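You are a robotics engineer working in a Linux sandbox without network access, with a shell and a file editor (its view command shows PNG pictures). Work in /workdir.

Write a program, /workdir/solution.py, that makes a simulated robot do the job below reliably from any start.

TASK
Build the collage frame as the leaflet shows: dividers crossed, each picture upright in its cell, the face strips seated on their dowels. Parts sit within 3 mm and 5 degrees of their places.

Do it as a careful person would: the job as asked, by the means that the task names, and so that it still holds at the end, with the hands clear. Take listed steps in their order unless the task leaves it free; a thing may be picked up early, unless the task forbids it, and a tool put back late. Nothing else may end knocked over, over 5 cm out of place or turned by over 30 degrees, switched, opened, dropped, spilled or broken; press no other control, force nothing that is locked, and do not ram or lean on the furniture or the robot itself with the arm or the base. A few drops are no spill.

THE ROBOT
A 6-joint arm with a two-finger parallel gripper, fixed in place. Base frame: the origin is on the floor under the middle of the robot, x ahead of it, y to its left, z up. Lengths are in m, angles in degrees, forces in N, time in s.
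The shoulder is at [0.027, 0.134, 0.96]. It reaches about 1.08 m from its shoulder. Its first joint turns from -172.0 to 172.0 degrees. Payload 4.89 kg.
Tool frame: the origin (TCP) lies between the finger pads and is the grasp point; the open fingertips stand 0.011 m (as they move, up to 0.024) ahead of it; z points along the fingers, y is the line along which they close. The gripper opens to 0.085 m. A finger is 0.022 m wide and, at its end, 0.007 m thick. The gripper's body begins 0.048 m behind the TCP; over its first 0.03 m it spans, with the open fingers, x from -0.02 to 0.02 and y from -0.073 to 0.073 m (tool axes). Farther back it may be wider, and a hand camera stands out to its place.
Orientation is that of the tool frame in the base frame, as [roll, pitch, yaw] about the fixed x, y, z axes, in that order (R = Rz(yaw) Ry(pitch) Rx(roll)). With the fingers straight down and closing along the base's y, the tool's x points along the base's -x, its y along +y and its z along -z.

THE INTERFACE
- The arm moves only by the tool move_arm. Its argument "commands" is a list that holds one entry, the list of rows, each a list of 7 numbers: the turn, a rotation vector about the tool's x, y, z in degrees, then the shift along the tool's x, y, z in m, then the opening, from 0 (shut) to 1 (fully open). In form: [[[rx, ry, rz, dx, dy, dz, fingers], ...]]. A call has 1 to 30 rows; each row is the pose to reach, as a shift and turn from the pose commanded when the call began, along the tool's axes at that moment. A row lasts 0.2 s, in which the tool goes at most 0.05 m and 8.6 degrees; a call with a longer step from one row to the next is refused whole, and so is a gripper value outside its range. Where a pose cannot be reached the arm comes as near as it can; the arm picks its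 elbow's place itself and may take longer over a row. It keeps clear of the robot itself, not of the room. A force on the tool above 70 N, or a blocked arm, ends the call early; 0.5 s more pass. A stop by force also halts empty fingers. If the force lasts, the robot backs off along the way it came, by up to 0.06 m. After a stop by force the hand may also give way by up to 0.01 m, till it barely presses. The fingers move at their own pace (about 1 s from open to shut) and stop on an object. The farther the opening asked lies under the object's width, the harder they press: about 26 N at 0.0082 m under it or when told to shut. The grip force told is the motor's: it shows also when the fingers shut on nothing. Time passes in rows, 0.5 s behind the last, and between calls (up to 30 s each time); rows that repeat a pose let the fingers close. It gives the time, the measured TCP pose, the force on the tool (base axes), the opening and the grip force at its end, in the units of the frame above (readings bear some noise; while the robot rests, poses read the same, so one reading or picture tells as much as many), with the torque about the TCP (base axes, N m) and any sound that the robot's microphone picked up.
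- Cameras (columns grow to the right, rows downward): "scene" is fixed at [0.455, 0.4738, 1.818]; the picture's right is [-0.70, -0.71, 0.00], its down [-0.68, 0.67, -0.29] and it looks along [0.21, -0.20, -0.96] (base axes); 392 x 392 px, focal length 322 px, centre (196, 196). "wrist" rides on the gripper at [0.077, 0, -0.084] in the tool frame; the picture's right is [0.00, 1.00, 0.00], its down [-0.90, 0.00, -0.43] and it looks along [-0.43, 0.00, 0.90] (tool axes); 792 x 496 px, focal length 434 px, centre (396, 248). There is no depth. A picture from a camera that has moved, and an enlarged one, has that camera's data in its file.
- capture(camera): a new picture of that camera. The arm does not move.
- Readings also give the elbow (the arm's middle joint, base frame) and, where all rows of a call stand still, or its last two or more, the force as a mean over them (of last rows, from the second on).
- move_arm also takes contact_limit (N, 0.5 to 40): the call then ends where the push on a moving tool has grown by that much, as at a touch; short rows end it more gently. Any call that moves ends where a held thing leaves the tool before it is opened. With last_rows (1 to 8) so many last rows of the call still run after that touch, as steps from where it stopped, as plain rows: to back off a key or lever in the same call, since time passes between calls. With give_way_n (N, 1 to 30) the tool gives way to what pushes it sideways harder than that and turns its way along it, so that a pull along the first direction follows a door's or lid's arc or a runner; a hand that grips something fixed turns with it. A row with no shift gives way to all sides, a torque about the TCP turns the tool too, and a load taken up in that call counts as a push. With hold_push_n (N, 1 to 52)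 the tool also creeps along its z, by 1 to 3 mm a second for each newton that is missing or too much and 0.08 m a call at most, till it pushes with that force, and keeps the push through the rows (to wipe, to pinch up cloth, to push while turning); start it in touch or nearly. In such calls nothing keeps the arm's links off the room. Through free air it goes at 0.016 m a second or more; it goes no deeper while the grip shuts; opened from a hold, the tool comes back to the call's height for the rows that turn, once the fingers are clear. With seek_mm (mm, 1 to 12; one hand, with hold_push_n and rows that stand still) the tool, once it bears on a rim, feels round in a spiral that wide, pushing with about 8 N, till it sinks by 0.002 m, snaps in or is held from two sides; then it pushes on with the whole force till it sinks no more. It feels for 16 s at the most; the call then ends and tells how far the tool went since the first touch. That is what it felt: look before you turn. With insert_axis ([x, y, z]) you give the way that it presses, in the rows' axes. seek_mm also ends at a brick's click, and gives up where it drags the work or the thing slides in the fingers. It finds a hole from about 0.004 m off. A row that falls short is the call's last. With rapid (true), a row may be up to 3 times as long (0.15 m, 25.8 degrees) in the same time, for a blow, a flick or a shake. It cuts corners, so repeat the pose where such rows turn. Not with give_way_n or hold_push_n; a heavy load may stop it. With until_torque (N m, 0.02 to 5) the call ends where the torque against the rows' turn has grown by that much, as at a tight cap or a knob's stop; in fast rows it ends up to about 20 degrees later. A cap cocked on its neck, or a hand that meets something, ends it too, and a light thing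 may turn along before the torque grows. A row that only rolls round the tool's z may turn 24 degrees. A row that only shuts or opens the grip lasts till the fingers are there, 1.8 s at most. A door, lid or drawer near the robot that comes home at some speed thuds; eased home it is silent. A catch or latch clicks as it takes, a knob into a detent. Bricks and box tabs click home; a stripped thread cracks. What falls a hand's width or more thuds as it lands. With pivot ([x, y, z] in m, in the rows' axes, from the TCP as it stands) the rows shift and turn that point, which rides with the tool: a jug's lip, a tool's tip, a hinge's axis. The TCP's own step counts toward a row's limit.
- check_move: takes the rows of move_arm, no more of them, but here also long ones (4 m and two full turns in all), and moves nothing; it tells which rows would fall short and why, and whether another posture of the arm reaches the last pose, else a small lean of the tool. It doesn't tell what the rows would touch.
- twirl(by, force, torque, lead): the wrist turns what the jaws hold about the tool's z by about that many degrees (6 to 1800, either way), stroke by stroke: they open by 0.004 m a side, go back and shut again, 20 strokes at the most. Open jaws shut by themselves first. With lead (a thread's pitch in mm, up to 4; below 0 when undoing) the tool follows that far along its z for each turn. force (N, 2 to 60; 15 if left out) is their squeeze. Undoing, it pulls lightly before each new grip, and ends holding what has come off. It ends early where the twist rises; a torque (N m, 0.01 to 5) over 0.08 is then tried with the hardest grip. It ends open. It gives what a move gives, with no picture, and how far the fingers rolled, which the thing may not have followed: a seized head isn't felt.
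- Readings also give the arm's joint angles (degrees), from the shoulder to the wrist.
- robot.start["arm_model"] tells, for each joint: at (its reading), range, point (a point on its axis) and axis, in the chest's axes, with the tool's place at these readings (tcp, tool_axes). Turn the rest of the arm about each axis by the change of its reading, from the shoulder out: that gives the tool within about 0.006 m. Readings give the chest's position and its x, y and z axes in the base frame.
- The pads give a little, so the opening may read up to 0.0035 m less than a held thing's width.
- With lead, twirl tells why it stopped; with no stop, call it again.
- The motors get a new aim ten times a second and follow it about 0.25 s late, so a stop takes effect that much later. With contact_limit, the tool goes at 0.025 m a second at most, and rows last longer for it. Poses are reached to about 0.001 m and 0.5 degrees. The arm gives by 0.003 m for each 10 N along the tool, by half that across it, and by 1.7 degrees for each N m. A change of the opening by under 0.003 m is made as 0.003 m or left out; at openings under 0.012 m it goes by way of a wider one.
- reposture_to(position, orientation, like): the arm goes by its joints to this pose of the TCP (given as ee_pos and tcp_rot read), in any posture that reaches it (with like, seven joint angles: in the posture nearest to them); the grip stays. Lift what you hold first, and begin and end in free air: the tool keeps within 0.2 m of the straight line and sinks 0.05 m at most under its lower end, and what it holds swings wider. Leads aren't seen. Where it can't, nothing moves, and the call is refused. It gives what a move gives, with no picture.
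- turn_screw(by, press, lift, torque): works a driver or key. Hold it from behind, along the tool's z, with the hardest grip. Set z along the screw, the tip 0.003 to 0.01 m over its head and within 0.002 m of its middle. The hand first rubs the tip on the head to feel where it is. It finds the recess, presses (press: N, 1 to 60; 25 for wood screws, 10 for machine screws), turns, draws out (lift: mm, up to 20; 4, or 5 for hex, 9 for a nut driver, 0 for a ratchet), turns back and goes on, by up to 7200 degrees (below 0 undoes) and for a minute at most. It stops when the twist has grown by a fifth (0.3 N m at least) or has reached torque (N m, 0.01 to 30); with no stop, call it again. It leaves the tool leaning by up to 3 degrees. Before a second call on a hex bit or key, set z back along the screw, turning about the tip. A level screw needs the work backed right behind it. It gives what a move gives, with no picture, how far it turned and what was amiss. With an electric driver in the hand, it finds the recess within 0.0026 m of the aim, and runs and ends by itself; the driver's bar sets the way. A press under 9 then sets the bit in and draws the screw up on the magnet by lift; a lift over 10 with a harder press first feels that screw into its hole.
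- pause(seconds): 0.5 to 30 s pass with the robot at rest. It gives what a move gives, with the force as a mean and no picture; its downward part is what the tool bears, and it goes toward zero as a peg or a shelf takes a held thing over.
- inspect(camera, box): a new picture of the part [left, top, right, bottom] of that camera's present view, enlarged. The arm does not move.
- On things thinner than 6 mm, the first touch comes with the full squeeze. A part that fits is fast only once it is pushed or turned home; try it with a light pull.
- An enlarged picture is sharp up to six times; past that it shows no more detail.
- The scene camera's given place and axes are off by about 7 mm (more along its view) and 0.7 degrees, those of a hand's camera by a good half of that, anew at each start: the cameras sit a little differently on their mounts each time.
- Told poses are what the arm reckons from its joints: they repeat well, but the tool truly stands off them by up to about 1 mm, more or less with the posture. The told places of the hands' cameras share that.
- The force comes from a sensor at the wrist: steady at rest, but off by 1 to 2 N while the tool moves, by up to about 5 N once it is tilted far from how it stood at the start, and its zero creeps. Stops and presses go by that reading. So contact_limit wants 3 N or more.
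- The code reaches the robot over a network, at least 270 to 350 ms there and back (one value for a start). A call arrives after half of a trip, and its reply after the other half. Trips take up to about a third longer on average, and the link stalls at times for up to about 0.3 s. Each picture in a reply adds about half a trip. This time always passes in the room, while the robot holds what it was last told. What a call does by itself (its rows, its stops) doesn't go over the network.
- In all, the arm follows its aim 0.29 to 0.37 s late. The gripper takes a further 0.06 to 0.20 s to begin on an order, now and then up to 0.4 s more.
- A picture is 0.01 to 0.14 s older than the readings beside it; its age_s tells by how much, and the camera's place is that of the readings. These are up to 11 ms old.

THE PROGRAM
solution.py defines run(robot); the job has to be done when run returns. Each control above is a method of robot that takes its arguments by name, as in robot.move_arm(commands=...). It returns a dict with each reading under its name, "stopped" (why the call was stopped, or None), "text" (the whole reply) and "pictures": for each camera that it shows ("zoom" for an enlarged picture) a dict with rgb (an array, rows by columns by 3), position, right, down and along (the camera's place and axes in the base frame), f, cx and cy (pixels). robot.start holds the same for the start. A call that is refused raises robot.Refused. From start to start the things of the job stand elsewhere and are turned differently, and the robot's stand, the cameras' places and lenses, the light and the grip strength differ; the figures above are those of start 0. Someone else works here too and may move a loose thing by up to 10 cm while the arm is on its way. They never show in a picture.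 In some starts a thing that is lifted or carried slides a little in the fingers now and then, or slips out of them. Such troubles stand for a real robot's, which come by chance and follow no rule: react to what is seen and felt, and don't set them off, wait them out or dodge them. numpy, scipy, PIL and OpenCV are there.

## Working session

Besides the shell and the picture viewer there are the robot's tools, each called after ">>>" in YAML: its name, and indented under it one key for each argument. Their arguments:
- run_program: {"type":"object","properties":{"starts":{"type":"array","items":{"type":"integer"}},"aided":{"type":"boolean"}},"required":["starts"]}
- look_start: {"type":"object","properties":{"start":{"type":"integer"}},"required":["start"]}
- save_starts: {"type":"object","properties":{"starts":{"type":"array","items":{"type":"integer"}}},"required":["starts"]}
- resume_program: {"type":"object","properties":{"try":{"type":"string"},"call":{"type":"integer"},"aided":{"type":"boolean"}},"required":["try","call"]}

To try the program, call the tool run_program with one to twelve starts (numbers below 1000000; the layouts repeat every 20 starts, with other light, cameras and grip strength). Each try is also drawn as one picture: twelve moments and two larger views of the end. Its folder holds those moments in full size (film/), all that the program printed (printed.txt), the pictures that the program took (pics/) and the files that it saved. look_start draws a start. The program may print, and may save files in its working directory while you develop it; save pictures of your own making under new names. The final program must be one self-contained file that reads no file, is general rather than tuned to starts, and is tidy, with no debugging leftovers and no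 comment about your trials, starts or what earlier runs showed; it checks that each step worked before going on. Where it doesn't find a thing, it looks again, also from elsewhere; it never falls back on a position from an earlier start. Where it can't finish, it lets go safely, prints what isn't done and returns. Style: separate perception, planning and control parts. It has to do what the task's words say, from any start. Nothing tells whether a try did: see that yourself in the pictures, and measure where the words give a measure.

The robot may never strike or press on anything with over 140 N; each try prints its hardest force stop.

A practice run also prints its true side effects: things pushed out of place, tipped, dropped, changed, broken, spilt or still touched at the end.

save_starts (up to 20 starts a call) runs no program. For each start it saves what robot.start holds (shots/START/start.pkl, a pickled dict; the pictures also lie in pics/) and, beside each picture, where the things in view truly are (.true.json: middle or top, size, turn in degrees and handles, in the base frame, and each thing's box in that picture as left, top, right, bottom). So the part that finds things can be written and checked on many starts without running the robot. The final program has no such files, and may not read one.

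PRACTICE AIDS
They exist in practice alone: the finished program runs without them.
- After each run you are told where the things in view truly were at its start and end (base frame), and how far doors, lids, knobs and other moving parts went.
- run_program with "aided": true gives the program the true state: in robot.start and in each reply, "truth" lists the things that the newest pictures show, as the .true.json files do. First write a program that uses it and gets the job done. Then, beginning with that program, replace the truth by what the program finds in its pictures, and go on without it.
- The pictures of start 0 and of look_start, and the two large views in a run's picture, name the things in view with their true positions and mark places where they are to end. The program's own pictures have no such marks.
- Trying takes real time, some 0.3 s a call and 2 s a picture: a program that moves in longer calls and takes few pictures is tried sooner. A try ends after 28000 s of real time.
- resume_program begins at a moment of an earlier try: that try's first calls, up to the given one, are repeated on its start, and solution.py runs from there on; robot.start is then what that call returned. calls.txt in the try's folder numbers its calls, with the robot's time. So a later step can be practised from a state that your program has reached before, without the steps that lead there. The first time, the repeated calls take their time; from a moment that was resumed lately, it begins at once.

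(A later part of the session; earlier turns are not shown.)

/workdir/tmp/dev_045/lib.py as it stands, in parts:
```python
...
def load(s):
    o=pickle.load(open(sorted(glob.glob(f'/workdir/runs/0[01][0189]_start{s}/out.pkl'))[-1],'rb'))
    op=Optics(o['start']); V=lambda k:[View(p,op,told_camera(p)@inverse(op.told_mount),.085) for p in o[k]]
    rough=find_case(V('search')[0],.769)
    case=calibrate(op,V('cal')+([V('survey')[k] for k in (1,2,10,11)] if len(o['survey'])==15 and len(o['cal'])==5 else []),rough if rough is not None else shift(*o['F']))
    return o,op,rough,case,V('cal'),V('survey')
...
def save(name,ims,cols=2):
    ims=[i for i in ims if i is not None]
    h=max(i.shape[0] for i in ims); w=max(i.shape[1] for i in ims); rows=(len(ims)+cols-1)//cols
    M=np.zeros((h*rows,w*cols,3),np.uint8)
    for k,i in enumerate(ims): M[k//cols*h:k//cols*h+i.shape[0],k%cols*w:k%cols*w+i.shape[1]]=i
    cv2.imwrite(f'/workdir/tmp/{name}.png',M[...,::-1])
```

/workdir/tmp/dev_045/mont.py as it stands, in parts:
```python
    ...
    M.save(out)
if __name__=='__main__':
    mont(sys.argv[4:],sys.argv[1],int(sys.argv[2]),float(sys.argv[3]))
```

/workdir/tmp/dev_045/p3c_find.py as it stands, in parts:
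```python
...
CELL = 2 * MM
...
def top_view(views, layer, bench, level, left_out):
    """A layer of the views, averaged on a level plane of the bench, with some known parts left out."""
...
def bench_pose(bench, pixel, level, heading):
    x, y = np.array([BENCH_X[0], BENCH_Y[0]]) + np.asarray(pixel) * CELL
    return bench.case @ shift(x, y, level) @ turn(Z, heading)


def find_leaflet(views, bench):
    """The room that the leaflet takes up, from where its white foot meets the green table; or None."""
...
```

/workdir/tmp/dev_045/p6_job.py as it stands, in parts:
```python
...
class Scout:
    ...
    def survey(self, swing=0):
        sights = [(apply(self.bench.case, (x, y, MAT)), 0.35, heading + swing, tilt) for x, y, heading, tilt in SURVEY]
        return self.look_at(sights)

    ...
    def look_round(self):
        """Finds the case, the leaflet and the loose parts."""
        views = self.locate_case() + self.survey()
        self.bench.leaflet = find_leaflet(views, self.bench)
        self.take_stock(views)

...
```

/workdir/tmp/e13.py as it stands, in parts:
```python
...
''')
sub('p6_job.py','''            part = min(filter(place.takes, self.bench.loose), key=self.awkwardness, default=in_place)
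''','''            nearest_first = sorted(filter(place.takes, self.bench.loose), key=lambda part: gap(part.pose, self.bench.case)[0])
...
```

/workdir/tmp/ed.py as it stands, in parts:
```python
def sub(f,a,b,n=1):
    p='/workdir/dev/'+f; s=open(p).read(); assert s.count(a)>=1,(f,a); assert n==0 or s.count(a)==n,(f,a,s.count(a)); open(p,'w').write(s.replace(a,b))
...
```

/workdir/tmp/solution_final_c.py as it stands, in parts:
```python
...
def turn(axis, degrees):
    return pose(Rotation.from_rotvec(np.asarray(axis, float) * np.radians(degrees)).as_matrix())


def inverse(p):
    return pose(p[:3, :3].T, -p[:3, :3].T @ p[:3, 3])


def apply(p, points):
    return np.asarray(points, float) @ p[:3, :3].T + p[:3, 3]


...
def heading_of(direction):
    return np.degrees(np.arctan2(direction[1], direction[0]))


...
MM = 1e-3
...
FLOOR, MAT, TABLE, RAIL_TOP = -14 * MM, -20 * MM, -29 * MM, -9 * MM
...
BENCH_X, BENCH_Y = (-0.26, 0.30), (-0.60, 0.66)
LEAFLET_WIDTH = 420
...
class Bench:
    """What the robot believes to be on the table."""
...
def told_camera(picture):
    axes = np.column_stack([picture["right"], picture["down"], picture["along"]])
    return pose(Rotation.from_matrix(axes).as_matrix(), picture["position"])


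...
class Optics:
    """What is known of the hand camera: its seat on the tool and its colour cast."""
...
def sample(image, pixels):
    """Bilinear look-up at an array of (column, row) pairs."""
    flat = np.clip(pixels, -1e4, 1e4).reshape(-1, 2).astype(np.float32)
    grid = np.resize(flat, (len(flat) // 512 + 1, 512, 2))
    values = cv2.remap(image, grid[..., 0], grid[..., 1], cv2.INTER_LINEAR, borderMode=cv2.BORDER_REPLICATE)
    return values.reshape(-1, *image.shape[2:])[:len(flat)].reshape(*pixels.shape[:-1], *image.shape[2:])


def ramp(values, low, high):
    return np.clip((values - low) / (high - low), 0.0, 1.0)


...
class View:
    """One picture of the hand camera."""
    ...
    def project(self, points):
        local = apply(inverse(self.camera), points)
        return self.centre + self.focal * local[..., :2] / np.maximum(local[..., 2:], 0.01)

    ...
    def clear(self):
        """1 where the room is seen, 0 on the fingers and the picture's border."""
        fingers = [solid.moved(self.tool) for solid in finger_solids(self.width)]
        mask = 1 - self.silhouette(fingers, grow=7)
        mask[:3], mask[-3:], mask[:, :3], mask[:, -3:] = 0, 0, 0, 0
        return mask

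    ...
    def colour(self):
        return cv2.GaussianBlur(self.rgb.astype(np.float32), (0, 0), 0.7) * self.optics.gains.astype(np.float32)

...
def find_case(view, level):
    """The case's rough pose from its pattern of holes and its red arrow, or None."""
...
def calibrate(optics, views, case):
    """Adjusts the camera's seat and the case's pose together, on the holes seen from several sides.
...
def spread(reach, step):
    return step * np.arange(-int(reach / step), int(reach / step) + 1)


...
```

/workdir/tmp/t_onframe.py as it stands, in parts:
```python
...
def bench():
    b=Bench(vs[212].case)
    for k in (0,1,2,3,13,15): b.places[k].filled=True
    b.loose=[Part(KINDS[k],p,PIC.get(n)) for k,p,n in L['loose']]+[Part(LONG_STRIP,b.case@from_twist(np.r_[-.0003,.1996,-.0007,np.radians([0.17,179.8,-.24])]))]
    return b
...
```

```bash
cd /workdir && grep -n "def find_leaflet" -A60 dev/p3c_find.py; cat tmp/t_leaf.py; echo ------; cat tmp/t_leaf2.py; echo -----; cat tmp/t_ends.py; cat runs/048_start352/pics/013_wrist.json
```

```text
30:def find_leaflet(views, bench):
31-    """The room that the leaflet takes up, from where its white foot meets the green table; or None."""
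32-    table = ramp(top_view(views, "greenness", bench, TABLE, ()), 0.0, 0.07)
33-    grid, found = np.stack(np.meshgrid(spread(0.09, CELL), spread(0.24, CELL)), -1), []
34-    for heading in spread(16, 0.5):
35-        behind, along = np.moveaxis(grid @ turn(Z, heading)[:2, :2], -1, 0) / MM
36-        beyond, foot, front = np.abs(along) - LEAFLET_WIDTH / 2, np.abs(behind - 7) < 7, np.abs(behind + 5) < 5
37-        green = (front & (beyond < 0), foot & (np.abs(beyond - 10) < 10))
38-        white = (foot & (beyond < 0), foot & (np.abs(beyond + 10) < 10))
39-        scores = cv2.filter2D(table, -1, sum(g / g.sum() - w / w.sum() for g, w in zip(green, white)))
40-        _, score, _, pixel = cv2.minMaxLoc(scores * (np.arange(*BENCH_X, CELL) > 0.13))
41-        found.append((score, bench_pose(bench, pixel, 0.0, heading)))
42-    score, p = max(found, key=lambda f: f[0])
43-    return leaning_card(-6, both(LEAFLET_WIDTH / 2 + 8)).moved(p) if score > 1.3 else None
44-
45-
46-def bar_seeds(image, length, width, flank, count):
47-    """The best places of a dark bar in a top view, each as (strength, pixel, heading)."""
48-    side = int(np.hypot(*image.shape))
49-    long, wide, far = int(length / CELL), max(int(width / CELL), 2), int(flank / CELL)
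50-    found = []
51-    for heading in np.arange(0, 180, 2.0):
52-        matrix = cv2.getRotationMatrix2D((image.shape[1] / 2, image.shape[0] / 2), heading, 1.0)
53-        matrix[:, 2] += (side - np.array(image.shape[::-1])) / 2
54-        turned = cv2.warpAffine(image, matrix, (side, side))
55-        inside, beyond = cv2.blur(turned, (long | 1, wide | 1)), cv2.blur(turned, (7, wide | 1))
56-        score = (inside - 0.4 * (np.roll(inside, far, 0) + np.roll(inside, -far, 0))
57-                 - 0.1 * (np.roll(beyond, long // 2 + 7, 1) + np.roll(beyond, -long // 2 - 7, 1)))
58-        for _ in range(count):
59-            _, strength, _, (column, row) = cv2.minMaxLoc(score)
60-            if strength < 0.25:
61-                break
62-            found.append((strength, cv2.invertAffineTransform(matrix) @ (column, row, 1), heading))
63-            score[max(row - far, 0):row + far, max(column - long // 2, 0):column + long // 2] = 0
64-    seeds = []
65-    for seed in sorted(found, key=lambda s: -s[0]):
66-        offsets = [((seed[1] - pixel) @ [1, 1j] * np.exp(-1j * np.radians(heading)), seed[2] - heading)
67-                   for _, pixel, heading in seeds]
68-        if not any(abs(o.real) < long / 2 and abs(o.imag) < far and abs(np.sin(np.radians(a))) < 0.4 for o, a in offsets):
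69-            seeds.append(seed)
70-    return seeds[:count]
71-
72-
73-def notch_support(view, kind, p, others):
74-    """Evidence for a divider's way up: what shows through its notches is lighter or darker than the wood beside them."""
75-    points = np.array([(x + dx * MM, 0, kind.notch_side * z * MM)
76-                       for x in kind.marks for dx in both(0.8) for z in (2.5, 3.5, 4.5, 5.5)])
77-    seen = (view.shows(apply(p, points)) & ~hidden(view.eye, apply(p, points), others, until=0.98)
78-            & ~hidden(apply(inverse(p), view.eye), points, kind.shape.solids, margin=0.6 * MM, until=np.inf))
79-    notch, *flanks = (np.log(sample(view.brightness, view.project(apply(p, points + x * MM * X))) + 10) for x in (0, -5, 5))
80-    contrast = np.maximum(notch - np.maximum(*flanks), np.minimum(*flanks) - notch)
81-    return np.sum(3 * ramp(contrast, 0.04, 0.2) - 1.5, where=seen)
82-
83-
84-def bead_support(view, kind, p, others):
85-    """Evidence for a strip's way up: its gilt bead and its dowels are in sight where they should be."""
86-    reach = kind.size[0] / 2 - 0.03
87-    points = [(x, (BEAD[0] + 0.4) * MM, (BEAD[1] + 0.5) * MM) for x in np.linspace(-reach, reach, 40)]
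88-    points = np.array(points + [(x, DOWEL_Y * MM, z * MM) for x in kind.marks for z in np.linspace(-17, -12, 8)])
89-    seen = (view.shows(apply(p, points)) & ~hidden(view.eye, apply(p, points), others, until=0.98)
90-            & ~hidden(apply(inverse(p), view.eye), points, kind.body, margin=0.2 * MM))
exec(open('/workdir/dev/lib.py').read())
ims=[]
for r in ('028_start36','026_start39','026_start33','028_start55'):
    L,op,vs=loadlog(r); b=Bench(vs[21].case); b.leaflet=find_leaflet(vs[1:22],b); C=b.leaflet.corners
    for k in (0,12,13):
        v=vs[k]; im=v.rgb.copy()
        for a,c in ((0,1),(4,5),(0,4),(1,5)):
            for P in v.project(np.linspace(C[a],C[c],60)):
                if np.abs(P).max()<2000: cv2.circle(im,tuple(P.astype(int).tolist()),2,(255,0,0),-1)
        ims.append(cv2.resize(im,None,fx=.55,fy=.55,interpolation=cv2.INTER_AREA))
save('a',ims,3)
------
exec(open('/workdir/dev/lib.py').read())
for r in sorted(glob.glob('/workdir/runs/02[0168]_*')):
    L,op,vs=loadlog(os.path.basename(r)); b=Bench(vs[21].case); lf=find_leaflet(vs[1:22],b); C=lf.corners
    yy=unit(C[4]-C[0]); xx=np.cross(yy,Z); o=(C[0]+C[4])/2+.006*xx
    res=[]
    for lean in np.arange(15,42,1.):
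      for dy in np.arange(-.004,.0041,.001):
        sc=0;n=0
        for v in vs[:22]:
            for s in (-1,1):
                P=o+dy*yy+s*.21*yy+np.outer(np.linspace(.03,.29,30),xx*np.sin(np.radians(lean))+Z*np.cos(np.radians(lean)))
                m=v.shows(P)&(apply(inverse(v.camera),P)[:,2]>.05)
                g=v.rgb[...,0].astype(np.float32) if not hasattr(v,'r') else v.r; v.r=g
                a=sample(g,v.project(P-s*.0012*yy)); c=sample(g,v.project(P+s*.0012*yy))
                sc+=np.sum(np.clip((a-c)[m],-20,40))
        res.append((sc,lean,dy))
    print(os.path.basename(r),max(res)[1:])
-----
import glob, sys, cv2, numpy as np
tiles=[]
for d in sorted(glob.glob(sys.argv[1])):
    f=sorted(glob.glob(d+'/pics/*_wrist.png'))[-1]
    t=cv2.imread(f)[40:400,96:696]
    t=cv2.resize((255*(t/255.)**0.6).astype(np.uint8),(500,300),interpolation=cv2.INTER_AREA)
    cv2.putText(t,d.split('_start')[1],(5,22),0,0.7,(0,0,255),2)
    tiles.append(t)
while len(tiles)%3: tiles.append(np.zeros_like(tiles[0]))
cv2.imwrite(sys.argv[2],np.vstack([np.hstack(tiles[i:i+3]) for i in range(0,len(tiles),3)]))
{"position": [0.5438, 0.1736, 0.9675], "right": [0.0013, 1.0, -0.0011], "down": [0.7424, -0.0002, 0.6701], "along": [0.6701, -0.0016, -0.7424], "f": 433.8, "cx": 396.0, "cy": 248.0, "age_s": 0.025}
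```

```bash
cd /workdir && cat dev/p3a_view.py
```

```text
# ======================================================================================
# Perception: pictures and the hand camera's calibration
# ======================================================================================

def told_camera(picture):
    axes = np.column_stack([picture["right"], picture["down"], picture["along"]])
    return pose(Rotation.from_matrix(axes).as_matrix(), picture["position"])


def told_tool(reading):
    return pose(Rotation.from_euler("xyz", reading["tcp_rot"], degrees=True).as_matrix(), reading["ee_pos"])


class Optics:
    """What is known of the hand camera: its seat on the tool and its colour cast."""

    def __init__(self, start):
        self.told_mount = inverse(told_tool(start)) @ told_camera(start["pictures"]["wrist"])
        self.error = np.eye(4)
        self.gains = np.ones(3)
        self.level = 0.0

    @property
    def mount(self):
        return self.told_mount @ self.error


def sample(image, pixels):
    """Bilinear look-up at an array of (column, row) pairs."""
    flat = np.clip(pixels, -1e4, 1e4).reshape(-1, 2).astype(np.float32)
    grid = np.resize(flat, (len(flat) // 512 + 1, 512, 2))
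    values = cv2.remap(image, grid[..., 0], grid[..., 1], cv2.INTER_LINEAR, borderMode=cv2.BORDER_REPLICATE)
    return values.reshape(-1, *image.shape[2:])[:len(flat)].reshape(*pixels.shape[:-1], *image.shape[2:])


def ramp(values, low, high):
    return np.clip((values - low) / (high - low), 0.0, 1.0)


def closed(image, size):
    """The image with dark things narrower than size filled in by their surroundings."""
    kernel = cv2.getStructuringElement(cv2.MORPH_RECT, (int(size) | 1, int(size) | 1))
    return cv2.morphologyEx(image, cv2.MORPH_CLOSE, kernel)


class View:
    """One picture of the hand camera."""

    def __init__(self, picture, optics, tool, width):
        self.optics, self.tool, self.width, self.rgb = optics, tool, width, picture["rgb"]
        self.focal, self.centre = picture["f"], np.array([picture["cx"], picture["cy"]]) - 0.5

    @property
    def camera(self):
        return self.tool @ self.optics.mount

    @property
    def eye(self):
        return self.camera[:3, 3]

    def project(self, points):
        local = apply(inverse(self.camera), points)
        return self.centre + self.focal * local[..., :2] / np.maximum(local[..., 2:], 0.01)

    def onto_level(self, pixels, height):
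        """Where the rays through these pixels meet a level plane."""
        local = (np.asarray(pixels, float) - self.centre) / self.focal
        rays = np.concatenate([local, np.ones_like(local[..., :1])], -1) @ self.camera[:3, :3].T
        return self.eye + rays * (height - self.eye[2]) / np.minimum(rays[..., 2:], -0.05)

    def scale(self, point):
        """Pixels to the metre at this point."""
        return self.focal / max(apply(inverse(self.camera), point)[2], 0.05)

    def silhouette(self, solids, grow=0):
        mask = np.zeros(self.rgb.shape[:2], np.uint8)
        for solid in solids:
            corners = np.round(np.clip(self.project(solid.corners), -1e4, 1e4) * 8).astype(np.int32)
            cv2.fillConvexPoly(mask, cv2.convexHull(corners), 1, shift=3)
        return cv2.dilate(mask, np.ones((2 * grow + 1, 2 * grow + 1), np.uint8)) if grow else mask

    @cached_property
    def clear(self):
        """1 where the room is seen, 0 on the fingers and the picture's border."""
        fingers = [solid.moved(self.tool) for solid in finger_solids(self.width)]
        mask = 1 - self.silhouette(fingers, grow=7)
        mask[:3], mask[-3:], mask[:, :3], mask[:, -3:] = 0, 0, 0, 0
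        return mask

    def shows(self, points):
        return sample(self.clear, self.project(points)) > 0

    @cached_property
    def colour(self):
        return cv2.GaussianBlur(self.rgb.astype(np.float32), (0, 0), 0.7) * self.optics.gains.astype(np.float32)

    @cached_property
    def brightness(self):
        """The green channel, lifted so that the green table counts as light as the mat."""
        red, green, _ = np.moveaxis(self.colour, -1, 0)
        return green + 1.8 * np.clip(green - red, 0, None) + 0.5 * np.clip(red - green - 10, 0, None)

    @cached_property
    def greenness(self):
        """About 0.1 on the table's top, in light or shade, and 0 on greys and browns."""
        red, green, _ = np.moveaxis(cv2.GaussianBlur(self.colour, (0, 0), 0.6), -1, 0)
        return np.clip((green - red) / (green + red + 25), -0.01, 0.15)

    @cached_property
    def darkness(self):
        """1 on the dark dividers and strips, 0 on what they lie on."""
        size = 0.06 * self.focal / max(self.eye[2] - self.optics.level, 0.08)
        ground = cv2.blur(closed(cv2.medianBlur(self.brightness, 5), size), (15, 15))
        red, green, blue = np.moveaxis(self.colour, -1, 0)
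        tint = np.maximum.reduce([1.6 * (green - red), red - blue, blue - red]) / (self.colour.max(-1) + 15)
        return ramp(self.brightness / np.minimum(ground, 215), 0.74, 0.54) * ramp(tint, 0.4, 0.22)

    def gold(self, points):
        """How much each point, or one right beside it, looks like a strip's gilt bead or like bare wood."""
        pixels = self.project(points) + np.reshape(list(itertools.product((-1, 0, 1), repeat=2)), (9, 1, 2))
        red, green, blue = np.moveaxis(sample(self.colour, pixels), -1, 0)
        return ramp((np.minimum(red, 1.5 * green) - blue) / (red + 25), 0.15, 0.4).max(0)

    @property
    def vivid(self):
        """1 on the picture blocks' colours, 0 on greys and on the green of the table."""
        hue, saturation, value = np.moveaxis(cv2.cvtColor(self.colour / 255, cv2.COLOR_RGB2HSV), -1, 0)
        table = ramp(np.abs(hue - 152), 24, 16) * ramp(saturation, 0.62, 0.5)
        return ramp(saturation, 0.16, 0.3) * ramp(value, 0.1, 0.18) * (1 - table)

    def dark_spots(self, radius):
        """Middles of the round dark spots of about this radius (pixels)."""
        grey = cv2.GaussianBlur(self.rgb[..., 1].astype(np.float32), (0, 0), 0.7)
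        ratio = grey / np.maximum(closed(grey, 3.5 * radius + 3), 1)
        count, labels, stats, _ = cv2.connectedComponentsWithStats((ratio < 0.68).astype(np.uint8))
        spots = []
        for k in range(1, count):
            left, top, wide, high, area = stats[k]
            disc = np.pi * radius ** 2
            if not (0.3 * disc < area < 2.6 * disc and area > 0.62 * wide * high and 0.45 < wide / high < 2.2):
                continue
            window = np.s_[max(top - 2, 0):top + high + 2, max(left - 2, 0):left + wide + 2]
            weight = ramp(ratio[window], 0.85, 0.6) * ndimage.binary_dilation(labels[window] == k, iterations=2)
            row, column = ndimage.center_of_mass(weight)
            if self.clear[window].all():
                spots.append((window[1].start + column, window[0].start + row))
        return np.reshape(spots, (-1, 2))


def find_case(view, level):
    """The case's rough pose from its pattern of holes and its red arrow, or None."""
    spots = view.dark_spots(3.2 * MM * view.scale(view.onto_level(view.centre, level)))
    places = view.onto_level(spots, level)[:, :2] @ [1, 1j]
    pattern = HOLES[:, :2] @ [1, 1j]
    best, most = None, 5.5
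    for (a, b), (i, j) in itertools.product(itertools.permutations(places, 2), ((0, 1), (2, 3), (4, 5), (6, 7))):
        twist = (b - a) / (pattern[j] - pattern[i])
        if abs(abs(twist) - 1) > 0.1:
            continue
        middle = a - twist * pattern[i]
        misses = np.abs((middle + twist * pattern)[:, None] - places).min(1)
        votes = np.sum(np.clip(1.2 - misses / 0.015, 0, 1))
        if votes > most:
            position = view.eye + (np.array([middle.real, middle.imag, level]) - view.eye) / abs(twist)
            case = shift(*position) @ turn(Z, np.degrees(np.angle(twist)))
            around = ARROW + np.array([(x, y, 0) for x in range(-8, 9, 2) for y in range(-8, 9, 2)]) * MM
            red, green, _ = sample(view.rgb, view.project(apply(case, around))).astype(float).T
            if np.mean(red > 1.5 * green) > 0.12:
                best, most = case, votes
    return best


def calibrate(optics, views, case):
    """Adjusts the camera's seat and the case's pose together, on the holes seen from several sides.

    Returns the case's pose, or None if the views do not agree."""
    spots = [view.dark_spots(3.2 * MM * view.scale(case[:3, 3])) for view in views]
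    latitude = np.array([8 * MM] * 3 + [0.02] * 3 + [0.03] * 3 + [0.002, 0.002, 0.1])

    def seen_at(x):
        optics.error = from_twist(x[:6] * latitude[:6])
        return [view.project(apply(case @ from_twist(x[6:] * latitude[6:]), HOLES)) for view in views]

    def misfit(x, pairs):
        pixels = seen_at(x)
        return np.r_[np.ravel([pixels[v][h] - spot for v, h, spot in pairs]) / 0.4, x]

    x = np.zeros(12)
    for reach in (26, 10, 3):
        pairs = [(v, h, found[np.linalg.norm(found - pixel, axis=1).argmin()])
                 for v, (found, pixels) in enumerate(zip(spots, seen_at(x))) for h, pixel in enumerate(pixels)
                 if len(found) and np.linalg.norm(found - pixel, axis=1).min() < reach]
        if len(pairs) < 4 * len(views):
            return None
        x = least_squares(misfit, x, args=(pairs,), loss="soft_l1").x
    if np.median(np.abs(misfit(x, pairs)[:-12])) > 2.0:
        return None
    case = case @ from_twist(x[6:] * latitude[6:])
    patch = apply(case, [(a * MM, b * MM, FLOOR) for a in range(-60, 31, 10) for b in range(-80, 81, 10)])
    white = np.vstack([sample(view.rgb, view.project(patch))[view.shows(patch)] for view in views]).astype(float)
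    white = white[white.max(1) <= max(np.percentile(white.max(1), 25), 235)]
    optics.gains, optics.level = np.median(white[:, 1:2] / white, 0), case[2, 3] + MAT
    return case
```

```bash
cd /workdir && cat > tmp/t_leaf3.py <<'EOF'
exec(open('/workdir/dev/lib.py').read())
import json
from multiprocessing import Pool
START=pickle.load(open('/workdir/shots/352/start.pkl','rb'))
def picture(f):
    j=json.load(open(f[:-3]+'json')); j['rgb']=cv2.imread(f)[...,::-1].copy(); return j
def files_of(d): return sorted(glob.glob(d+'/pics/*_wrist.png'),key=lambda f:int(os.path.basename(f).split('_')[0]))[1:]
def replay(d):
    op=Optics(START); files=files_of(d)
    V=lambda f:(lambda p:View(p,op,told_camera(p)@inverse(op.told_mount),.085))(picture(f))
    for k in range(6):
        rough=find_case(V(files[k]),.769)
        if rough is not None: break
    cal=[V(f) for f in files[k+1:k+7]]; case=calibrate(op,cal,rough); sv=[V(f) for f in files[k+7:k+22]]
    return op,Bench(case),cal+sv,V
def leaf_score(views,bench):
    table = ramp(top_view(views, "greenness", bench, TABLE, ()), 0.0, 0.07)
    grid, found = np.stack(np.meshgrid(spread(0.09, CELL), spread(0.24, CELL)), -1), []
    for heading in spread(16, 0.5):
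        behind, along = np.moveaxis(grid @ turn(Z, heading)[:2, :2], -1, 0) / MM
        beyond, foot, front = np.abs(along) - LEAFLET_WIDTH / 2, np.abs(behind - 7) < 7, np.abs(behind + 5) < 5
        green = (front & (beyond < 0), foot & (np.abs(beyond - 10) < 10))
        white = (foot & (beyond < 0), foot & (np.abs(beyond + 10) < 10))
        scores = cv2.filter2D(table, -1, sum(g / g.sum() - w / w.sum() for g, w in zip(green, white)))
        _, score, _, pixel = cv2.minMaxLoc(scores * (np.arange(*BENCH_X, CELL) > 0.13))
        found.append((score, bench_pose(bench, pixel, 0.0, heading)))
    return max(found, key=lambda f: f[0])+(table,)
def job(d):
    try:
        op,b,vs,V=replay(d); s,p,table=leaf_score(vs,b); c=inverse(b.case)@p
        np.save('/workdir/tmp/leaf/'+os.path.basename(d),table.astype(np.float16))
        return '%s L%d score %.2f at %s %.1f gains %s'%(os.path.basename(d),int(d.split('start')[1])%20,s,(c[:2,3]*1e3).round(),heading_of(c[:3,0]),op.gains.round(2))
    except Exception as e: return d+' '+repr(e)
if __name__=='__main__':
    os.makedirs('/workdir/tmp/leaf',exist_ok=True)
    for r in Pool(2).imap(job,sorted(sum((glob.glob(a) for a in sys.argv[1:]),[]))): print(r,flush=True)
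EOF
time OMP_NUM_THREADS=1 python3 tmp/t_leaf3.py '/workdir/runs/04[58]_start*' '/workdir/runs/0[34]*_start[123]12' '/workdir/runs/033_start132'; sed -n 1,29p dev/p3c_find.py
```

```text
033_start112 L12 score 1.81 at [174.  -2.] 0.0 gains [0.95 1.   1.12]
033_start132 L12 score 1.83 at [174.  -2.] -0.0 gains [0.96 1.   1.08]
034_start212 L12 score 1.87 at [174.  -2.] -0.0 gains [0.96 1.   1.14]
041_start312 L12 score 1.83 at [174.  -2.] -0.0 gains [0.98 1.   1.12]
045_start343 L3 score 1.59 at [200. -16.] 2.5 gains [0.93 1.   1.11]
045_start344 L4 score 1.74 at [204.  30.] 5.5 gains [0.94 1.   1.12]
045_start345 L5 score 1.81 at [204. -22.] -0.0 gains [0.94 1.   1.14]
045_start351 L11 score 1.76 at [180.  20.] 3.5 gains [0.97 1.   1.13]
045_start355 L15 score 1.75 at [172.  90.] -2.5 gains [0.93 1.   1.11]
045_start356 L16 score 1.72 at [174.  76.] 5.5 gains [0.92 1.   1.21]
045_start358 L18 score 1.75 at [192.  28.] 7.0 gains [0.93 1.   1.11]
048_start340 L0 score 1.75 at [186.  38.] 2.0 gains [0.99 1.   1.06]
048_start341 L1 score 1.78 at [200.  -4.] 12.5 gains [0.94 1.   1.08]
048_start348 L8 score 1.75 at [210.  -0.] 10.0 gains [1.   1.   1.05]
048_start350 L10 score 1.75 at [194.  60.] -3.0 gains [0.95 1.   1.08]
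048_start352 L12 score 1.23 at [170.  -2.] -0.0 gains [0.91 1.   1.15]
048_start353 L13 score 1.35 at [198.  46.] 11.0 gains [0.94 1.   1.09]
048_start359 L19 score 1.74 at [202. -76.] 9.5 gains [0.95 1.   1.1 ]
# ======================================================================================
# Perception: finding the loose parts
# ======================================================================================

CELL = 2 * MM
FAINT_FIT, GOOD_FIT, SURE_FIT = 0.42, 0.58, 0.85


def top_view(views, layer, bench, level, left_out):
    """A layer of the views, averaged on a level plane of the bench, with some known parts left out."""
    x, y = np.meshgrid(np.arange(*BENCH_X, CELL), np.arange(*BENCH_Y, CELL))
    points = apply(bench.case, np.stack([x, y, np.full_like(x, level)], -1))
    known = [solid for part in left_out for solid in part.solids]
    total, weight = np.zeros(x.shape, np.float32), np.zeros(x.shape, np.float32)
    for view in views:
        pixels = view.project(points)
        seen = sample(view.clear * (1 - view.silhouette(known, grow=2)), pixels)
        total += seen * sample(cv2.blur(getattr(view, layer), (2, 2)), pixels)
        weight += seen
    if bench.leaflet:
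        total[bench.leaflet.distances(points) < 0] = 0.0
    return total / np.maximum(weight, 1.0)


def bench_pose(bench, pixel, level, heading):
    x, y = np.array([BENCH_X[0], BENCH_Y[0]]) + np.asarray(pixel) * CELL
    return bench.case @ shift(x, y, level) @ turn(Z, heading)


real	0m11.238s
user	0m20.296s
sys	0m0.720s
```

```bash
cd /workdir && cat > tmp/t_leaf4.py <<'EOF'
exec(open('/workdir/tmp/t_leaf3.py').read().split("if __name__")[0])
ims=[]
for r in ('048_start352','048_start353','033_start112','045_start343'):
    op,b,vs,V=replay('/workdir/runs/'+r)
    g=top_view(vs,'greenness',b,TABLE,())
    x, y = np.meshgrid(np.arange(*BENCH_X, CELL), np.arange(*BENCH_Y, CELL))
    pts=apply(b.case,np.stack([x,y,np.full_like(x,TABLE)],-1)); tot=np.zeros(x.shape+(3,)); w=np.zeros(x.shape)
    for v in vs:
        s=sample(v.clear.astype(np.float32),v.project(pts)); tot+=s[...,None]*sample(v.colour,v.project(pts)); w+=s
    rgb=np.clip(tot/np.maximum(w,1)[...,None],0,255).astype(np.uint8)
    G=np.repeat((np.clip(g/.12,0,1)*255).astype(np.uint8)[...,None],3,-1)
    ims+=[np.ascontiguousarray(np.transpose(i[:,150:],(1,0,2))[::-1,::-1]) for i in (rgb,G)]
    print(r,g[250:350,205:212].mean(0).round(3),rgb[250:350,205].mean(0))
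save('a',ims,2)
EOF
OMP_NUM_THREADS=1 python3 tmp/t_leaf4.py
```

```text
048_start352 [0.081 0.081 0.08  0.079 0.077 0.075 0.072] [74.61 90.05 81.92]
048_start353 [0.098 0.098 0.098 0.099 0.099 0.098 0.098] [ 80.57 101.    91.05]
033_start112 [0.104 0.104 0.103 0.103 0.102 0.102 0.101] [76.25 96.93 87.19]
045_start343 [0.098 0.097 0.097 0.097 0.097 0.097 0.097] [70.12 88.16 80.03]
```

View /workdir/tmp/a.png

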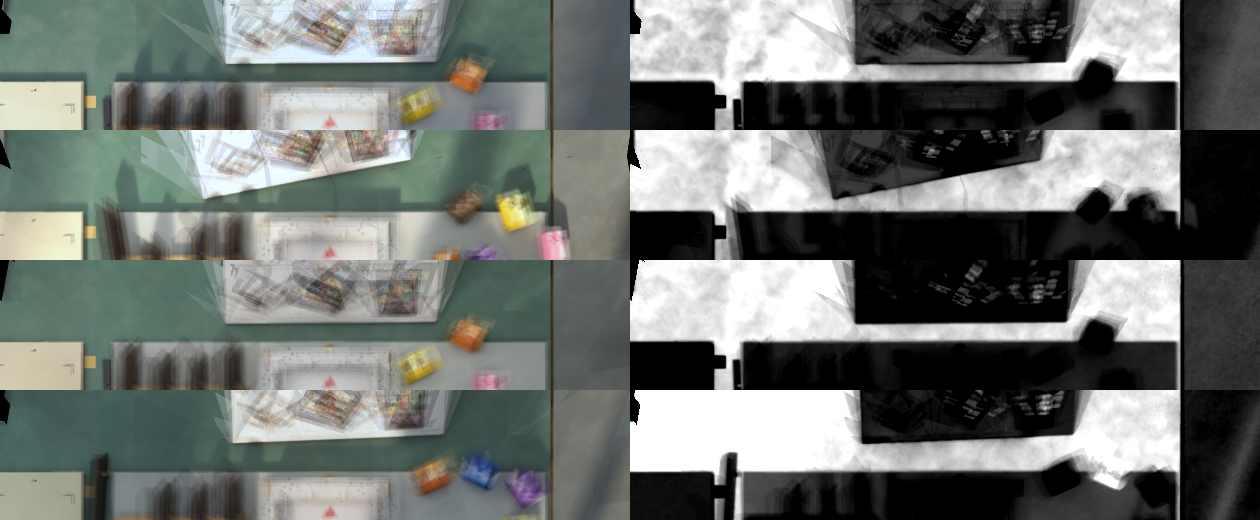

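```bash
cd /workdir && cat > tmp/t_leaf5.py <<'EOF'
exec(open('/workdir/tmp/t_leaf3.py').read().split("if __name__")[0])
def best(table,bench):
    grid, found = np.stack(np.meshgrid(spread(0.09, CELL), spread(0.24, CELL)), -1), []
    for heading in spread(16, 0.5):
        behind, along = np.moveaxis(grid @ turn(Z, heading)[:2, :2], -1, 0) / MM
        beyond, foot, front = np.abs(along) - LEAFLET_WIDTH / 2, np.abs(behind - 7) < 7, np.abs(behind + 5) < 5
        green = (front & (beyond < 0), foot & (np.abs(beyond - 10) < 10))
        white = (foot & (beyond < 0), foot & (np.abs(beyond + 10) < 10))
        scores = cv2.filter2D(table, -1, sum(g / g.sum() - w / w.sum() for g, w in zip(green, white)))
        _, score, _, pixel = cv2.minMaxLoc(scores * (np.arange(*BENCH_X, CELL) > 0.13))
        found.append((score, bench_pose(bench, pixel, 0.0, heading)))
    s,p=max(found, key=lambda f: f[0]); c=inverse(bench.case)@p
    return '%.2f (%4d %4d %5.1f)'%(s,*(c[:2,3]*1e3).round(),heading_of(c[:3,0]))
View.tabletop=property(lambda v: v.greenness*ramp(v.colour[...,1],225,195))
def job(d):
    try:
        op,b,vs,V=replay(d); g=top_view(vs,'greenness',b,TABLE,()); t=top_view(vs,'tabletop',b,TABLE,())
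        return 'L%02d %s '%(int(d.split('start')[1])%20,os.path.basename(d).ljust(13))+' | '.join(best(x,b) for x in (ramp(g,0,.07),ramp(t,0,.07),ramp(t,0.01,.06)))
    except Exception as e: return d+' '+repr(e)
ds=[d for d in sorted(glob.glob('/workdir/runs/0[234]*_start*')) if len(files_of(d))>40]
out=sorted(Pool(2).imap(job,ds)); open('/workdir/tmp/leaf5.txt','w').write('\n'.join(out)); print(len(out))
EOF
time OMP_NUM_THREADS=1 python3 tmp/t_leaf5.py; grep -v '^L' tmp/leaf5.txt | cut -c1-120; grep '^L' tmp/leaf5.txt | sort -k3,3n | head -14; echo; grep '^L' tmp/leaf5.txt | awk -F'|' '{print $2 "|" $1}' | sort -n | head -8;  grep '^L' tmp/leaf5.txt | awk -F'|' '{print $3 "|" $1}' | sort -n | head -8
```

```text
120
L12 048_start352  1.23 ( 170   -2  -0.0) | 1.61 ( 172   -2  -0.0) | 1.72 ( 172   -2  -0.0)
L13 048_start353  1.35 ( 198   46  11.0) | 1.71 ( 200   44  11.0) | 1.76 ( 200   44  11.0)
L13 030_start73   1.38 ( 200   42  11.0) | 1.69 ( 200   44  10.5) | 1.73 ( 200   44  10.5)
L00 034_start200  1.50 ( 184   38   2.0) | 1.66 ( 184   38   2.0) | 1.77 ( 184   38   2.0)
L08 034_start208  1.51 ( 212    0  10.0) | 1.51 ( 212    0  10.0) | 1.76 ( 212    0  10.0)
L16 032_start96   1.53 ( 172   76   5.5) | 1.72 ( 172   76   5.0) | 1.77 ( 172   76   5.0)
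L03 045_start343  1.59 ( 200  -16   2.5) | 1.64 ( 200  -16   2.5) | 1.76 ( 200  -16   2.5)
L09 036_start249  1.64 ( 204   36  13.0) | 1.73 ( 204   36  12.5) | 1.76 ( 204   36  12.5)
L03 034_start203  1.68 ( 200  -18   2.5) | 1.70 ( 200  -16   2.5) | 1.76 ( 200  -16   2.5)
L04 032_start84   1.68 ( 206   28   6.0) | 1.71 ( 206   28   6.0) | 1.76 ( 206   26   6.0)
L07 029_start47   1.68 ( 202  -68   3.5) | 1.73 ( 202  -68   3.5) | 1.76 ( 202  -68   3.5)
L00 026_start20   1.69 ( 184   38   2.0) | 1.72 ( 184   38   2.0) | 1.78 ( 184   38   2.0)
L18 028_start58   1.70 ( 192   28   7.0) | 1.72 ( 192   28   7.0) | 1.77 ( 192   28   7.0)
L02 031_start62   1.71 ( 198   -2   3.5) | 1.71 ( 198   -2   3.5) | 1.76 ( 198    0   3.5)

 1.51 ( 212    0  10.0) |L08 034_start208  1.51 ( 212    0  10.0) 
 1.61 ( 172   -2  -0.0) |L12 048_start352  1.23 ( 170   -2  -0.0) 
 1.64 ( 200  -16   2.5) |L03 045_start343  1.59 ( 200  -16   2.5) 
 1.66 ( 184   38   2.0) |L00 034_start200  1.50 ( 184   38   2.0) 
 1.69 ( 200   44  10.5) |L13 030_start73   1.38 ( 200   42  11.0) 
 1.70 ( 200  -16   2.5) |L03 034_start203  1.68 ( 200  -18   2.5) 
 1.71 ( 192   60  -3.0) |L10 035_start230  1.71 ( 192   60  -3.0) 
 1.71 ( 198    0   3.5) |L02 044_start322  1.71 ( 198    0   3.5) 
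 1.72 ( 172   -2  -0.0)|L12 048_start352  1.23 ( 170   -2  -0.0) 
 1.73 ( 200   44  10.5)|L13 030_start73   1.38 ( 200   42  11.0) 
 1.75 ( 192   60  -3.0)|L10 035_start230  1.71 ( 192   60  -3.0) 
 1.75 ( 202  -18   2.5)|L03 021_start3    1.72 ( 202  -18   2.5) 
 1.76 ( 186   38   2.0)|L00 042_start320  1.72 ( 186   38   2.0) 
 1.76 ( 198    0   3.5)|L02 031_start62   1.71 ( 198   -2   3.5) 
 1.76 ( 198    0   3.5)|L02 044_start322  1.71 ( 198    0   3.5) 
 1.76 ( 200   -6  12.5)|L01 043_start321  1.73 ( 200   -6  12.5) 
real	2m15.305s
user	4m14.517s
sys	0m6.097s
```

```bash
cd /workdir && cat tmp/ed.py && grep -n "greenness" dev/p*.py && cat tmp/t_lane.py | head -40; for f in runs/0[23]*/events.txt; do grep -H -B3 -A12 "has moved" $f | grep -E "again|has moved" | cut -c1-170 | head -4; done | head -60
```

```text
def sub(f,a,b,n=1):
    p='/workdir/dev/'+f; s=open(p).read(); assert s.count(a)>=1,(f,a); assert n==0 or s.count(a)==n,(f,a,s.count(a)); open(p,'w').write(s.replace(a,b))
def between(f,a,b,new):
    p='/workdir/dev/'+f; s=open(p).read(); i=s.index(a); j=s.index(b,i) if b else len(s); open(p,'w').write(s[:i]+new+s[j:])
dev/p3a_view.py:104:    def greenness(self):
dev/p3b_fit.py:59:        green = sample(view.greenness, places).mean(2)
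dev/p3c_find.py:32:    table = ramp(top_view(views, "greenness", bench, TABLE, ()), 0.0, 0.07)
exec(open('/workdir/dev/lib.py').read())
from multiprocessing import Pool
def rest(kind,p,b):
    sup=b.supports(); pts=apply(p,kind.shape.outline); return raised(p,(sup.tops(pts)-pts[:,2]).max())
def bench_of(run):
    f=f'/workdir/tmp/bench_{run}.pkl'
    L,op,vs=loadlog(run,range(23) if not os.path.exists(f) else ())
    if not os.path.exists(f):
        b=Bench(vs[21].case); b.leaflet=find_leaflet(vs[1:22],b); find_bars(vs[1:22],b,GOOD_FIT); find_blocks(vs[1:22],b,GOOD_FIT-.08)
        pickle.dump((b.case,b.leaflet.corners,[(p.kind.name,p.pose,p.picture and p.picture.name) for p in b.loose]),open(f,'wb'))
    case,leaf,loose=pickle.load(open(f,'rb')); b=Bench(case); b.leaflet=Solid(leaf)
    PIC={p.name:p for p in PICTURES}
    return L,op,b,[Part(KINDS[k],p,PIC.get(n)) for k,p,n in loose]
def solve(pl,b,others,part,place):
    kind=part.kind; steps=[]
    for n in range(5):
        b.loose=others+[part]; ob=b.obstacles(part)
        if pl.direct_grasp(part,place,ob): return steps+['done']
        if pl.edge_grasp(part,ob): return steps+['stand']
        if pl.detour(part,place,ob): return steps+['detour']
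        if plan:=pl.slide_out(part,ob):
            part=replace(part,pose=plan[1]@part.pose); steps.append('slide%d'%round(np.linalg.norm(plan[1][:3,3])*1e3))
            if kind.family=='divider' and lean_of(part.pose[:3,2])>170: b.loose=others; part=replace(part,pose=rest(kind,part.pose@turn(X,90),b))
            continue
        if pl.slanted_grasp(part,ob): return steps+['slant']
        break
    return steps+['STUCK']
def one(a):
    run,k,heading,roll,xs,ys=a
    L,op,b,loose=bench_of(run); pl=GraspPlanner(L['start'],op,b); place=b.places[k]; kind=place.kind
    others=list(loose)
    for i,q in enumerate(b.places[:k+1]):
        q.filled=i<k; c=next((o for o in others if q.takes(o)),None)
        if c: others.remove(c)
    out=[]; t0=time.time(); worst=0
    for y,x in itertools.product(ys,xs):
        b.loose=others; t=time.time()
        p=rest(kind,b.case@shift(x*MM,y*MM)@turn(Z,heading)@turn(X,roll),b)
        s=solve(pl,b,others,Part(kind,p,place.picture),place); worst=max(worst,time.time()-t)
        if s[-1] not in('done','stand'): out.append(f'({x},{y},{(p[2,3]-b.case[2,3])*1e3:.0f}) '+'+'.join(s))
runs/021_start11/events.txt:[833 1963s] MISHAP the long face strip has moved
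runs/021_start11/events.txt-[845 1986s]  again long face strip [227, 225, 226, 228] None
runs/021_start11/events.txt-[880 2067s]  again long face strip [244, 245] ('long face strip', 0.88, [-2.45, 311.4, 6.56, 5.9, 125.89, 123.81], 'TRUE d[-1.2, -3.8, -0.1] d
runs/021_start11/events.txt-[895 2109s]  again long face strip [247, 248] ('long face strip', 0.98, [0.31, 295.24, 0.58, 0.37, 0.16, 176.36], 'TRUE d[-0.0, 0.4, -5.2] dya
runs/021_start12/events.txt-[281 628s]  again blue picture [83, 84] ('blue picture', 0.81, [-33.33, -380.14, -10.76, 0.84, -0.71, -89.9], 'TRUE d[-0.2, -0.2, 0.0] dyaw -0
runs/021_start12/events.txt:[284 632s] MISHAP the blue picture has moved
runs/021_start12/events.txt-[296 653s]  again green picture [88, 86, 87] ('green picture', 0.58, [-54.02, -292.73, -11.49, 4.26, 1.58, 111.07], 'TRUE d[-0.7, 0.4, 0.8] dy
runs/021_start12/events.txt-[296 653s]  again red picture [86, 89, 88] ('red picture', 0.68, [-157.44, -368.22, -11.16, -0.05, -0.14, 85.57], 'TRUE d[-0.2, -0.3, 0.5] dya
runs/021_start3/events.txt-[646 1473s]  again long face strip [191, 192] ('long face strip', 0.97, [0.04, 362.04, -0.1, -0.43, 1.65, -170.91], 'TRUE d[0.2, -0.0, -5.7] dy
runs/021_start3/events.txt:[649 1480s] MISHAP the long face strip has moved
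runs/021_start3/events.txt-[661 1503s]  again long face strip [196, 195, 197, 194] None
runs/021_start3/events.txt-[666 1519s]  again long face strip [198, 199] ('long face strip', 0.87, [-3.54, 279.63, -0.39, -0.38, 1.72, -170.88], 'TRUE d[-0.2, 0.4, -5.3] 
runs/026_start22/events.txt-[403 923s]  again purple picture [112, 113] ('purple picture', 0.84, [-31.88, -325.28, -11.8, -0.61, -1.15, 142.21], 'TRUE d[-0.2, -0.1, 0.1] 
runs/026_start22/events.txt:[406 930s] MISHAP the purple picture has moved
runs/026_start22/events.txt-[418 952s]  again purple picture [118, 116, 117, 115] None
runs/026_start22/events.txt-[453 1034s]  again purple picture [134, 135] ('purple picture', 0.81, [-111.55, -271.29, -11.65, -0.71, -0.85, 140.77], 'TRUE d[0.3, -0.6, 0.3
runs/026_start25/events.txt-[156 353s]  again blue picture [50, 51] ('blue picture', 0.85, [-46.13, -410.46, -10.63, -0.37, -0.42, 150.52], 'TRUE d[-0.1, -0.3, -0.0] dyaw
runs/026_start25/events.txt:[159 360s] MISHAP the blue picture has moved
runs/026_start25/events.txt-[171 382s]  again red picture [53, 55, 56] ('red picture', 0.83, [-156.14, -378.14, -10.94, -0.28, 0.75, -167.85], 'TRUE d[-0.1, -0.3, 0.4] dy
runs/026_start25/events.txt-[171 382s]  again orange picture [54, 55, 53] ('orange picture', 0.87, [-32.07, -296.51, -10.03, -0.02, 1.47, -107.88], 'TRUE d[-0.1, -0.1, -0
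runs/026_start33/events.txt-[223 525s]  again green picture [65, 66] ('green picture', 0.77, [-107.2, -274.51, -10.6, 0.38, 0.18, -36.17], 'TRUE d[-0.1, 0.6, 0.1] dyaw 0.
runs/026_start33/events.txt:[226 532s] MISHAP the green picture has moved
runs/026_start33/events.txt-[238 554s]  again teal picture [68, 70, 71] ('teal picture', 0.81, [-190.62, -252.09, -9.75, 0.61, -2.08, 93.29], 'TRUE d[-0.2, 0.8, -0.2] dya
runs/026_start33/events.txt-[238 554s]  again purple picture [71, 70, 68, 69] ('purple picture', 0.77, [25.21, -304.92, -10.96, 1.39, -0.28, -145.81], 'TRUE d[0.0, 0.7, 0
runs/028_start36/events.txt-[460 1065s]  again green picture [105, 106] ('green picture', 0.76, [142.96, -277.06, -13.3, -10.98, 5.79, -122.52], 'TRUE d[-0.3, -0.3, 1.0] 
runs/028_start36/events.txt:[463 1072s] MISHAP the green picture has moved
runs/028_start36/events.txt-[475 1094s]  again pink picture [108, 111, 109] ('pink picture', 0.52, [60.39, -383.56, -12.19, -0.07, -2.68, -75.01], 'TRUE d[0.2, -0.2, 1.7]
runs/028_start36/events.txt-[475 1094s]  again green picture [109, 110, 108, 111] None
runs/029_start43/events.txt-[222 487s]  again green picture [68, 69] ('green picture', 0.74, [-147.25, -137.88, -11.4, 0.28, -0.42, -11.44], 'TRUE d[0.1, -0.1, 0.3] dyaw 
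runs/029_start43/events.txt:[225 494s] MISHAP the green picture has moved
runs/029_start43/events.txt-[237 515s]  again teal picture [74, 73, 71, 72] ('teal picture', 0.9, [-61.37, -173.05, -12.17, -2.69, -0.61, 101.79], 'TRUE d[-0.5, 0.0, 0.8]
runs/029_start43/events.txt-[237 515s]  again red picture [74, 71, 72] ('red picture', 0.82, [-206.3, -214.62, -11.66, -19.77, -5.58, 170.81], 'TRUE d[-0.5, -0.4, -1.8] d
runs/029_start44/events.txt-[408 926s]  again pink picture [120, 121] ('pink picture', 0.93, [-143.56, -440.72, -11.96, 5.69, -14.4, 135.33], 'TRUE d[-0.1, 0.2, -0.2] dya
runs/029_start44/events.txt:[411 933s] MISHAP the pink picture has moved
runs/029_start44/events.txt-[423 955s]  again pink picture [124, 125, 123, 126] None
runs/029_start44/events.txt-[428 967s]  again pink picture [127, 128] ('pink picture', 0.99, [-139.07, -519.92, -18.5, -0.52, -1.2, 136.1], 'TRUE d[0.1, -0.3, -0.1] dyaw 
runs/030_start56/events.txt-[337 771s]  again yellow picture [86, 87] ('yellow picture', 0.92, [-14.26, -437.46, -12.68, 8.98, -14.17, 108.02], 'TRUE d[-0.7, 0.4, -0.6] d
runs/030_start56/events.txt:[340 780s] MISHAP the yellow picture has moved
runs/030_start56/events.txt-[352 805s]  again purple picture [91, 89, 90] ('purple picture', 0.86, [-27.98, -299.27, -11.5, 0.54, -0.81, 80.1], 'TRUE d[-0.4, -0.1, 0.1] d
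runs/030_start56/events.txt-[352 805s]  again pink picture [90, 91, 89, 92] ('pink picture', 0.93, [61.86, -382.17, -10.38, 3.48, 2.28, -74.36], 'TRUE d[-0.1, -0.0, -1.1]
runs/030_start70/events.txt-[221 497s]  again green picture [65, 66] ('green picture', 0.92, [-109.08, -225.35, -11.52, 0.43, -1.4, -153.91], 'TRUE d[-0.4, 0.1, 0.8] dyaw
runs/030_start70/events.txt:[224 504s] MISHAP the green picture has moved
runs/030_start70/events.txt-[236 526s]  again yellow picture [69, 71, 68] ('yellow picture', 0.96, [-23.75, -355.68, -10.95, -0.56, -0.5, -1.21], 'TRUE d[0.3, -0.3, -0.0]
runs/030_start70/events.txt-[236 526s]  again teal picture [70, 68] ('teal picture', 0.81, [-191.52, -150.81, -10.9, -0.68, 3.99, 2.14], 'TRUE d[0.2, -0.1, -0.1] dyaw -1.
runs/030_start79/events.txt-[472 1061s]  again purple picture [106, 107] ('purple picture', 0.96, [-19.48, -366.66, -11.31, -0.8, 1.22, -149.08], 'TRUE d[-1.0, -0.1, 0.5]
runs/030_start79/events.txt:[475 1066s] MISHAP the purple picture has moved
runs/030_start79/events.txt-[487 1087s]  again pink picture [110, 111, 109] ('pink picture', 0.83, [79.04, -262.28, -11.04, 1.05, 2.23, -175.1], 'TRUE d[-0.8, -0.6, -0.0]
runs/030_start79/events.txt-[487 1087s]  again purple picture [112, 110, 111, 109] None
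runs/031_start75/events.txt-[245 560s]  again yellow picture [71, 72] ('yellow picture', 0.92, [-139.49, -440.08, -12.47, 12.63, 11.15, -90.67], 'TRUE d[0.5, -0.5, -0.5] 
runs/031_start75/events.txt:[248 565s] MISHAP the yellow picture has moved
runs/031_start75/events.txt-[260 587s]  again brown picture [75, 74, 76, 77] ('brown picture', 0.75, [-60.78, -415.68, -10.65, -0.43, -0.82, -36.48], 'TRUE d[0.4, 0.1, -0
runs/031_start75/events.txt-[260 587s]  again yellow picture [77, 75, 76, 74] None
runs/032_start84/events.txt-[333 693s]  again purple picture [101, 102] ('purple picture', 0.76, [-23.64, -298.41, -11.65, -0.12, -0.79, 160.54], 'TRUE d[-0.6, -0.6, 0.1]
runs/032_start84/events.txt:[336 700s] MISHAP the purple picture has moved
runs/032_start84/events.txt-[348 720s]  again purple picture [107, 105, 106, 104] None
runs/032_start84/events.txt-[353 732s]  again purple picture [108, 109] ('purple picture', 0.79, [-105.81, -291.7, -11.12, 0.05, -0.91, 158.83], 'TRUE d[0.2, -0.6, 0.1] d
runs/032_start99/events.txt-[179 425s]  again blue picture [51, 52] ('blue picture', 0.77, [111.96, -440.05, -14.27, 5.98, 13.38, -141.1], 'TRUE d[-1.0, 0.3, 1.0] dyaw 0.
runs/032_start99/events.txt:[182 430s] MISHAP the blue picture has moved
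runs/032_start99/events.txt-[194 452s]  again yellow picture [55, 56, 54] ('yellow picture', 0.95, [141.3, -342.78, -13.92, 11.06, 11.34, 85.78], 'TRUE d[0.3, -0.5, -0.1]
runs/032_start99/events.txt-[194 452s]  again purple picture [56, 54] ('purple picture', 0.72, [-20.54, -365.23, -12.79, -1.47, -0.55, -148.65], 'TRUE d[0.1, -0.8, 2.0] d
```

```bash
cd /workdir && python3 - <<'EOF'
exec(open('tmp/ed.py').read())
sub('p3a_view.py','''    @cached_property
    def darkness(self):''','''    @property
    def tabletop(self):
        """The greenness, save on overexposed white, which the colour correction tints."""
        return self.greenness * ramp(self.colour[..., 1], 225, 195)

    @cached_property
    def darkness(self):''')
sub('p3c_find.py','ramp(top_view(views, "greenness", bench, TABLE, ()), 0.0, 0.07)','ramp(top_view(views, "tabletop", bench, TABLE, ()), 0.01, 0.06)')
sub('p3c_find.py','if score > 1.3 else None','if score > 1.1 else None')
sub('p6_job.py','''        self.bench.leaflet = find_leaflet(views, self.bench)
''','''        self.bench.leaflet = find_leaflet(views, self.bench) or find_leaflet(self.survey(swing=25), self.bench)
''')
EOF
for L in $(seq 0 19); do for d in runs/0{26,28,29,30,31,32,33}_start*; do s=${d##*start}; if [ $((s % 20)) -eq $L ] && [ -f $d/log.pkl ]; then echo -n "$(basename $d) "; fi; done; echo; done; nproc; free -g | head -2
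```

```text
026_start20 030_start60 
029_start41 031_start61 
026_start22 031_start62 
030_start63 031_start83 
029_start44 032_start84 
026_start25 031_start65 
029_start46 032_start86 
029_start47 032_start87 
029_start48 033_start108 
029_start49 
026_start30 030_start70 032_start90 
029_start51 031_start71 
028_start32 031_start72 032_start92 033_start112 033_start132 
026_start33 030_start73 032_start93 
030_start54 
026_start35 028_start55 031_start75 
028_start36 030_start56 032_start96 033_start116 033_start136 
030_start57 033_start97 
026_start38 028_start58 031_start78 033_start118 
026_start39 030_start79 032_start99 
2
               total        used        free      shared  buff/cache   available
Mem:               3           0           2           0           1           3
```

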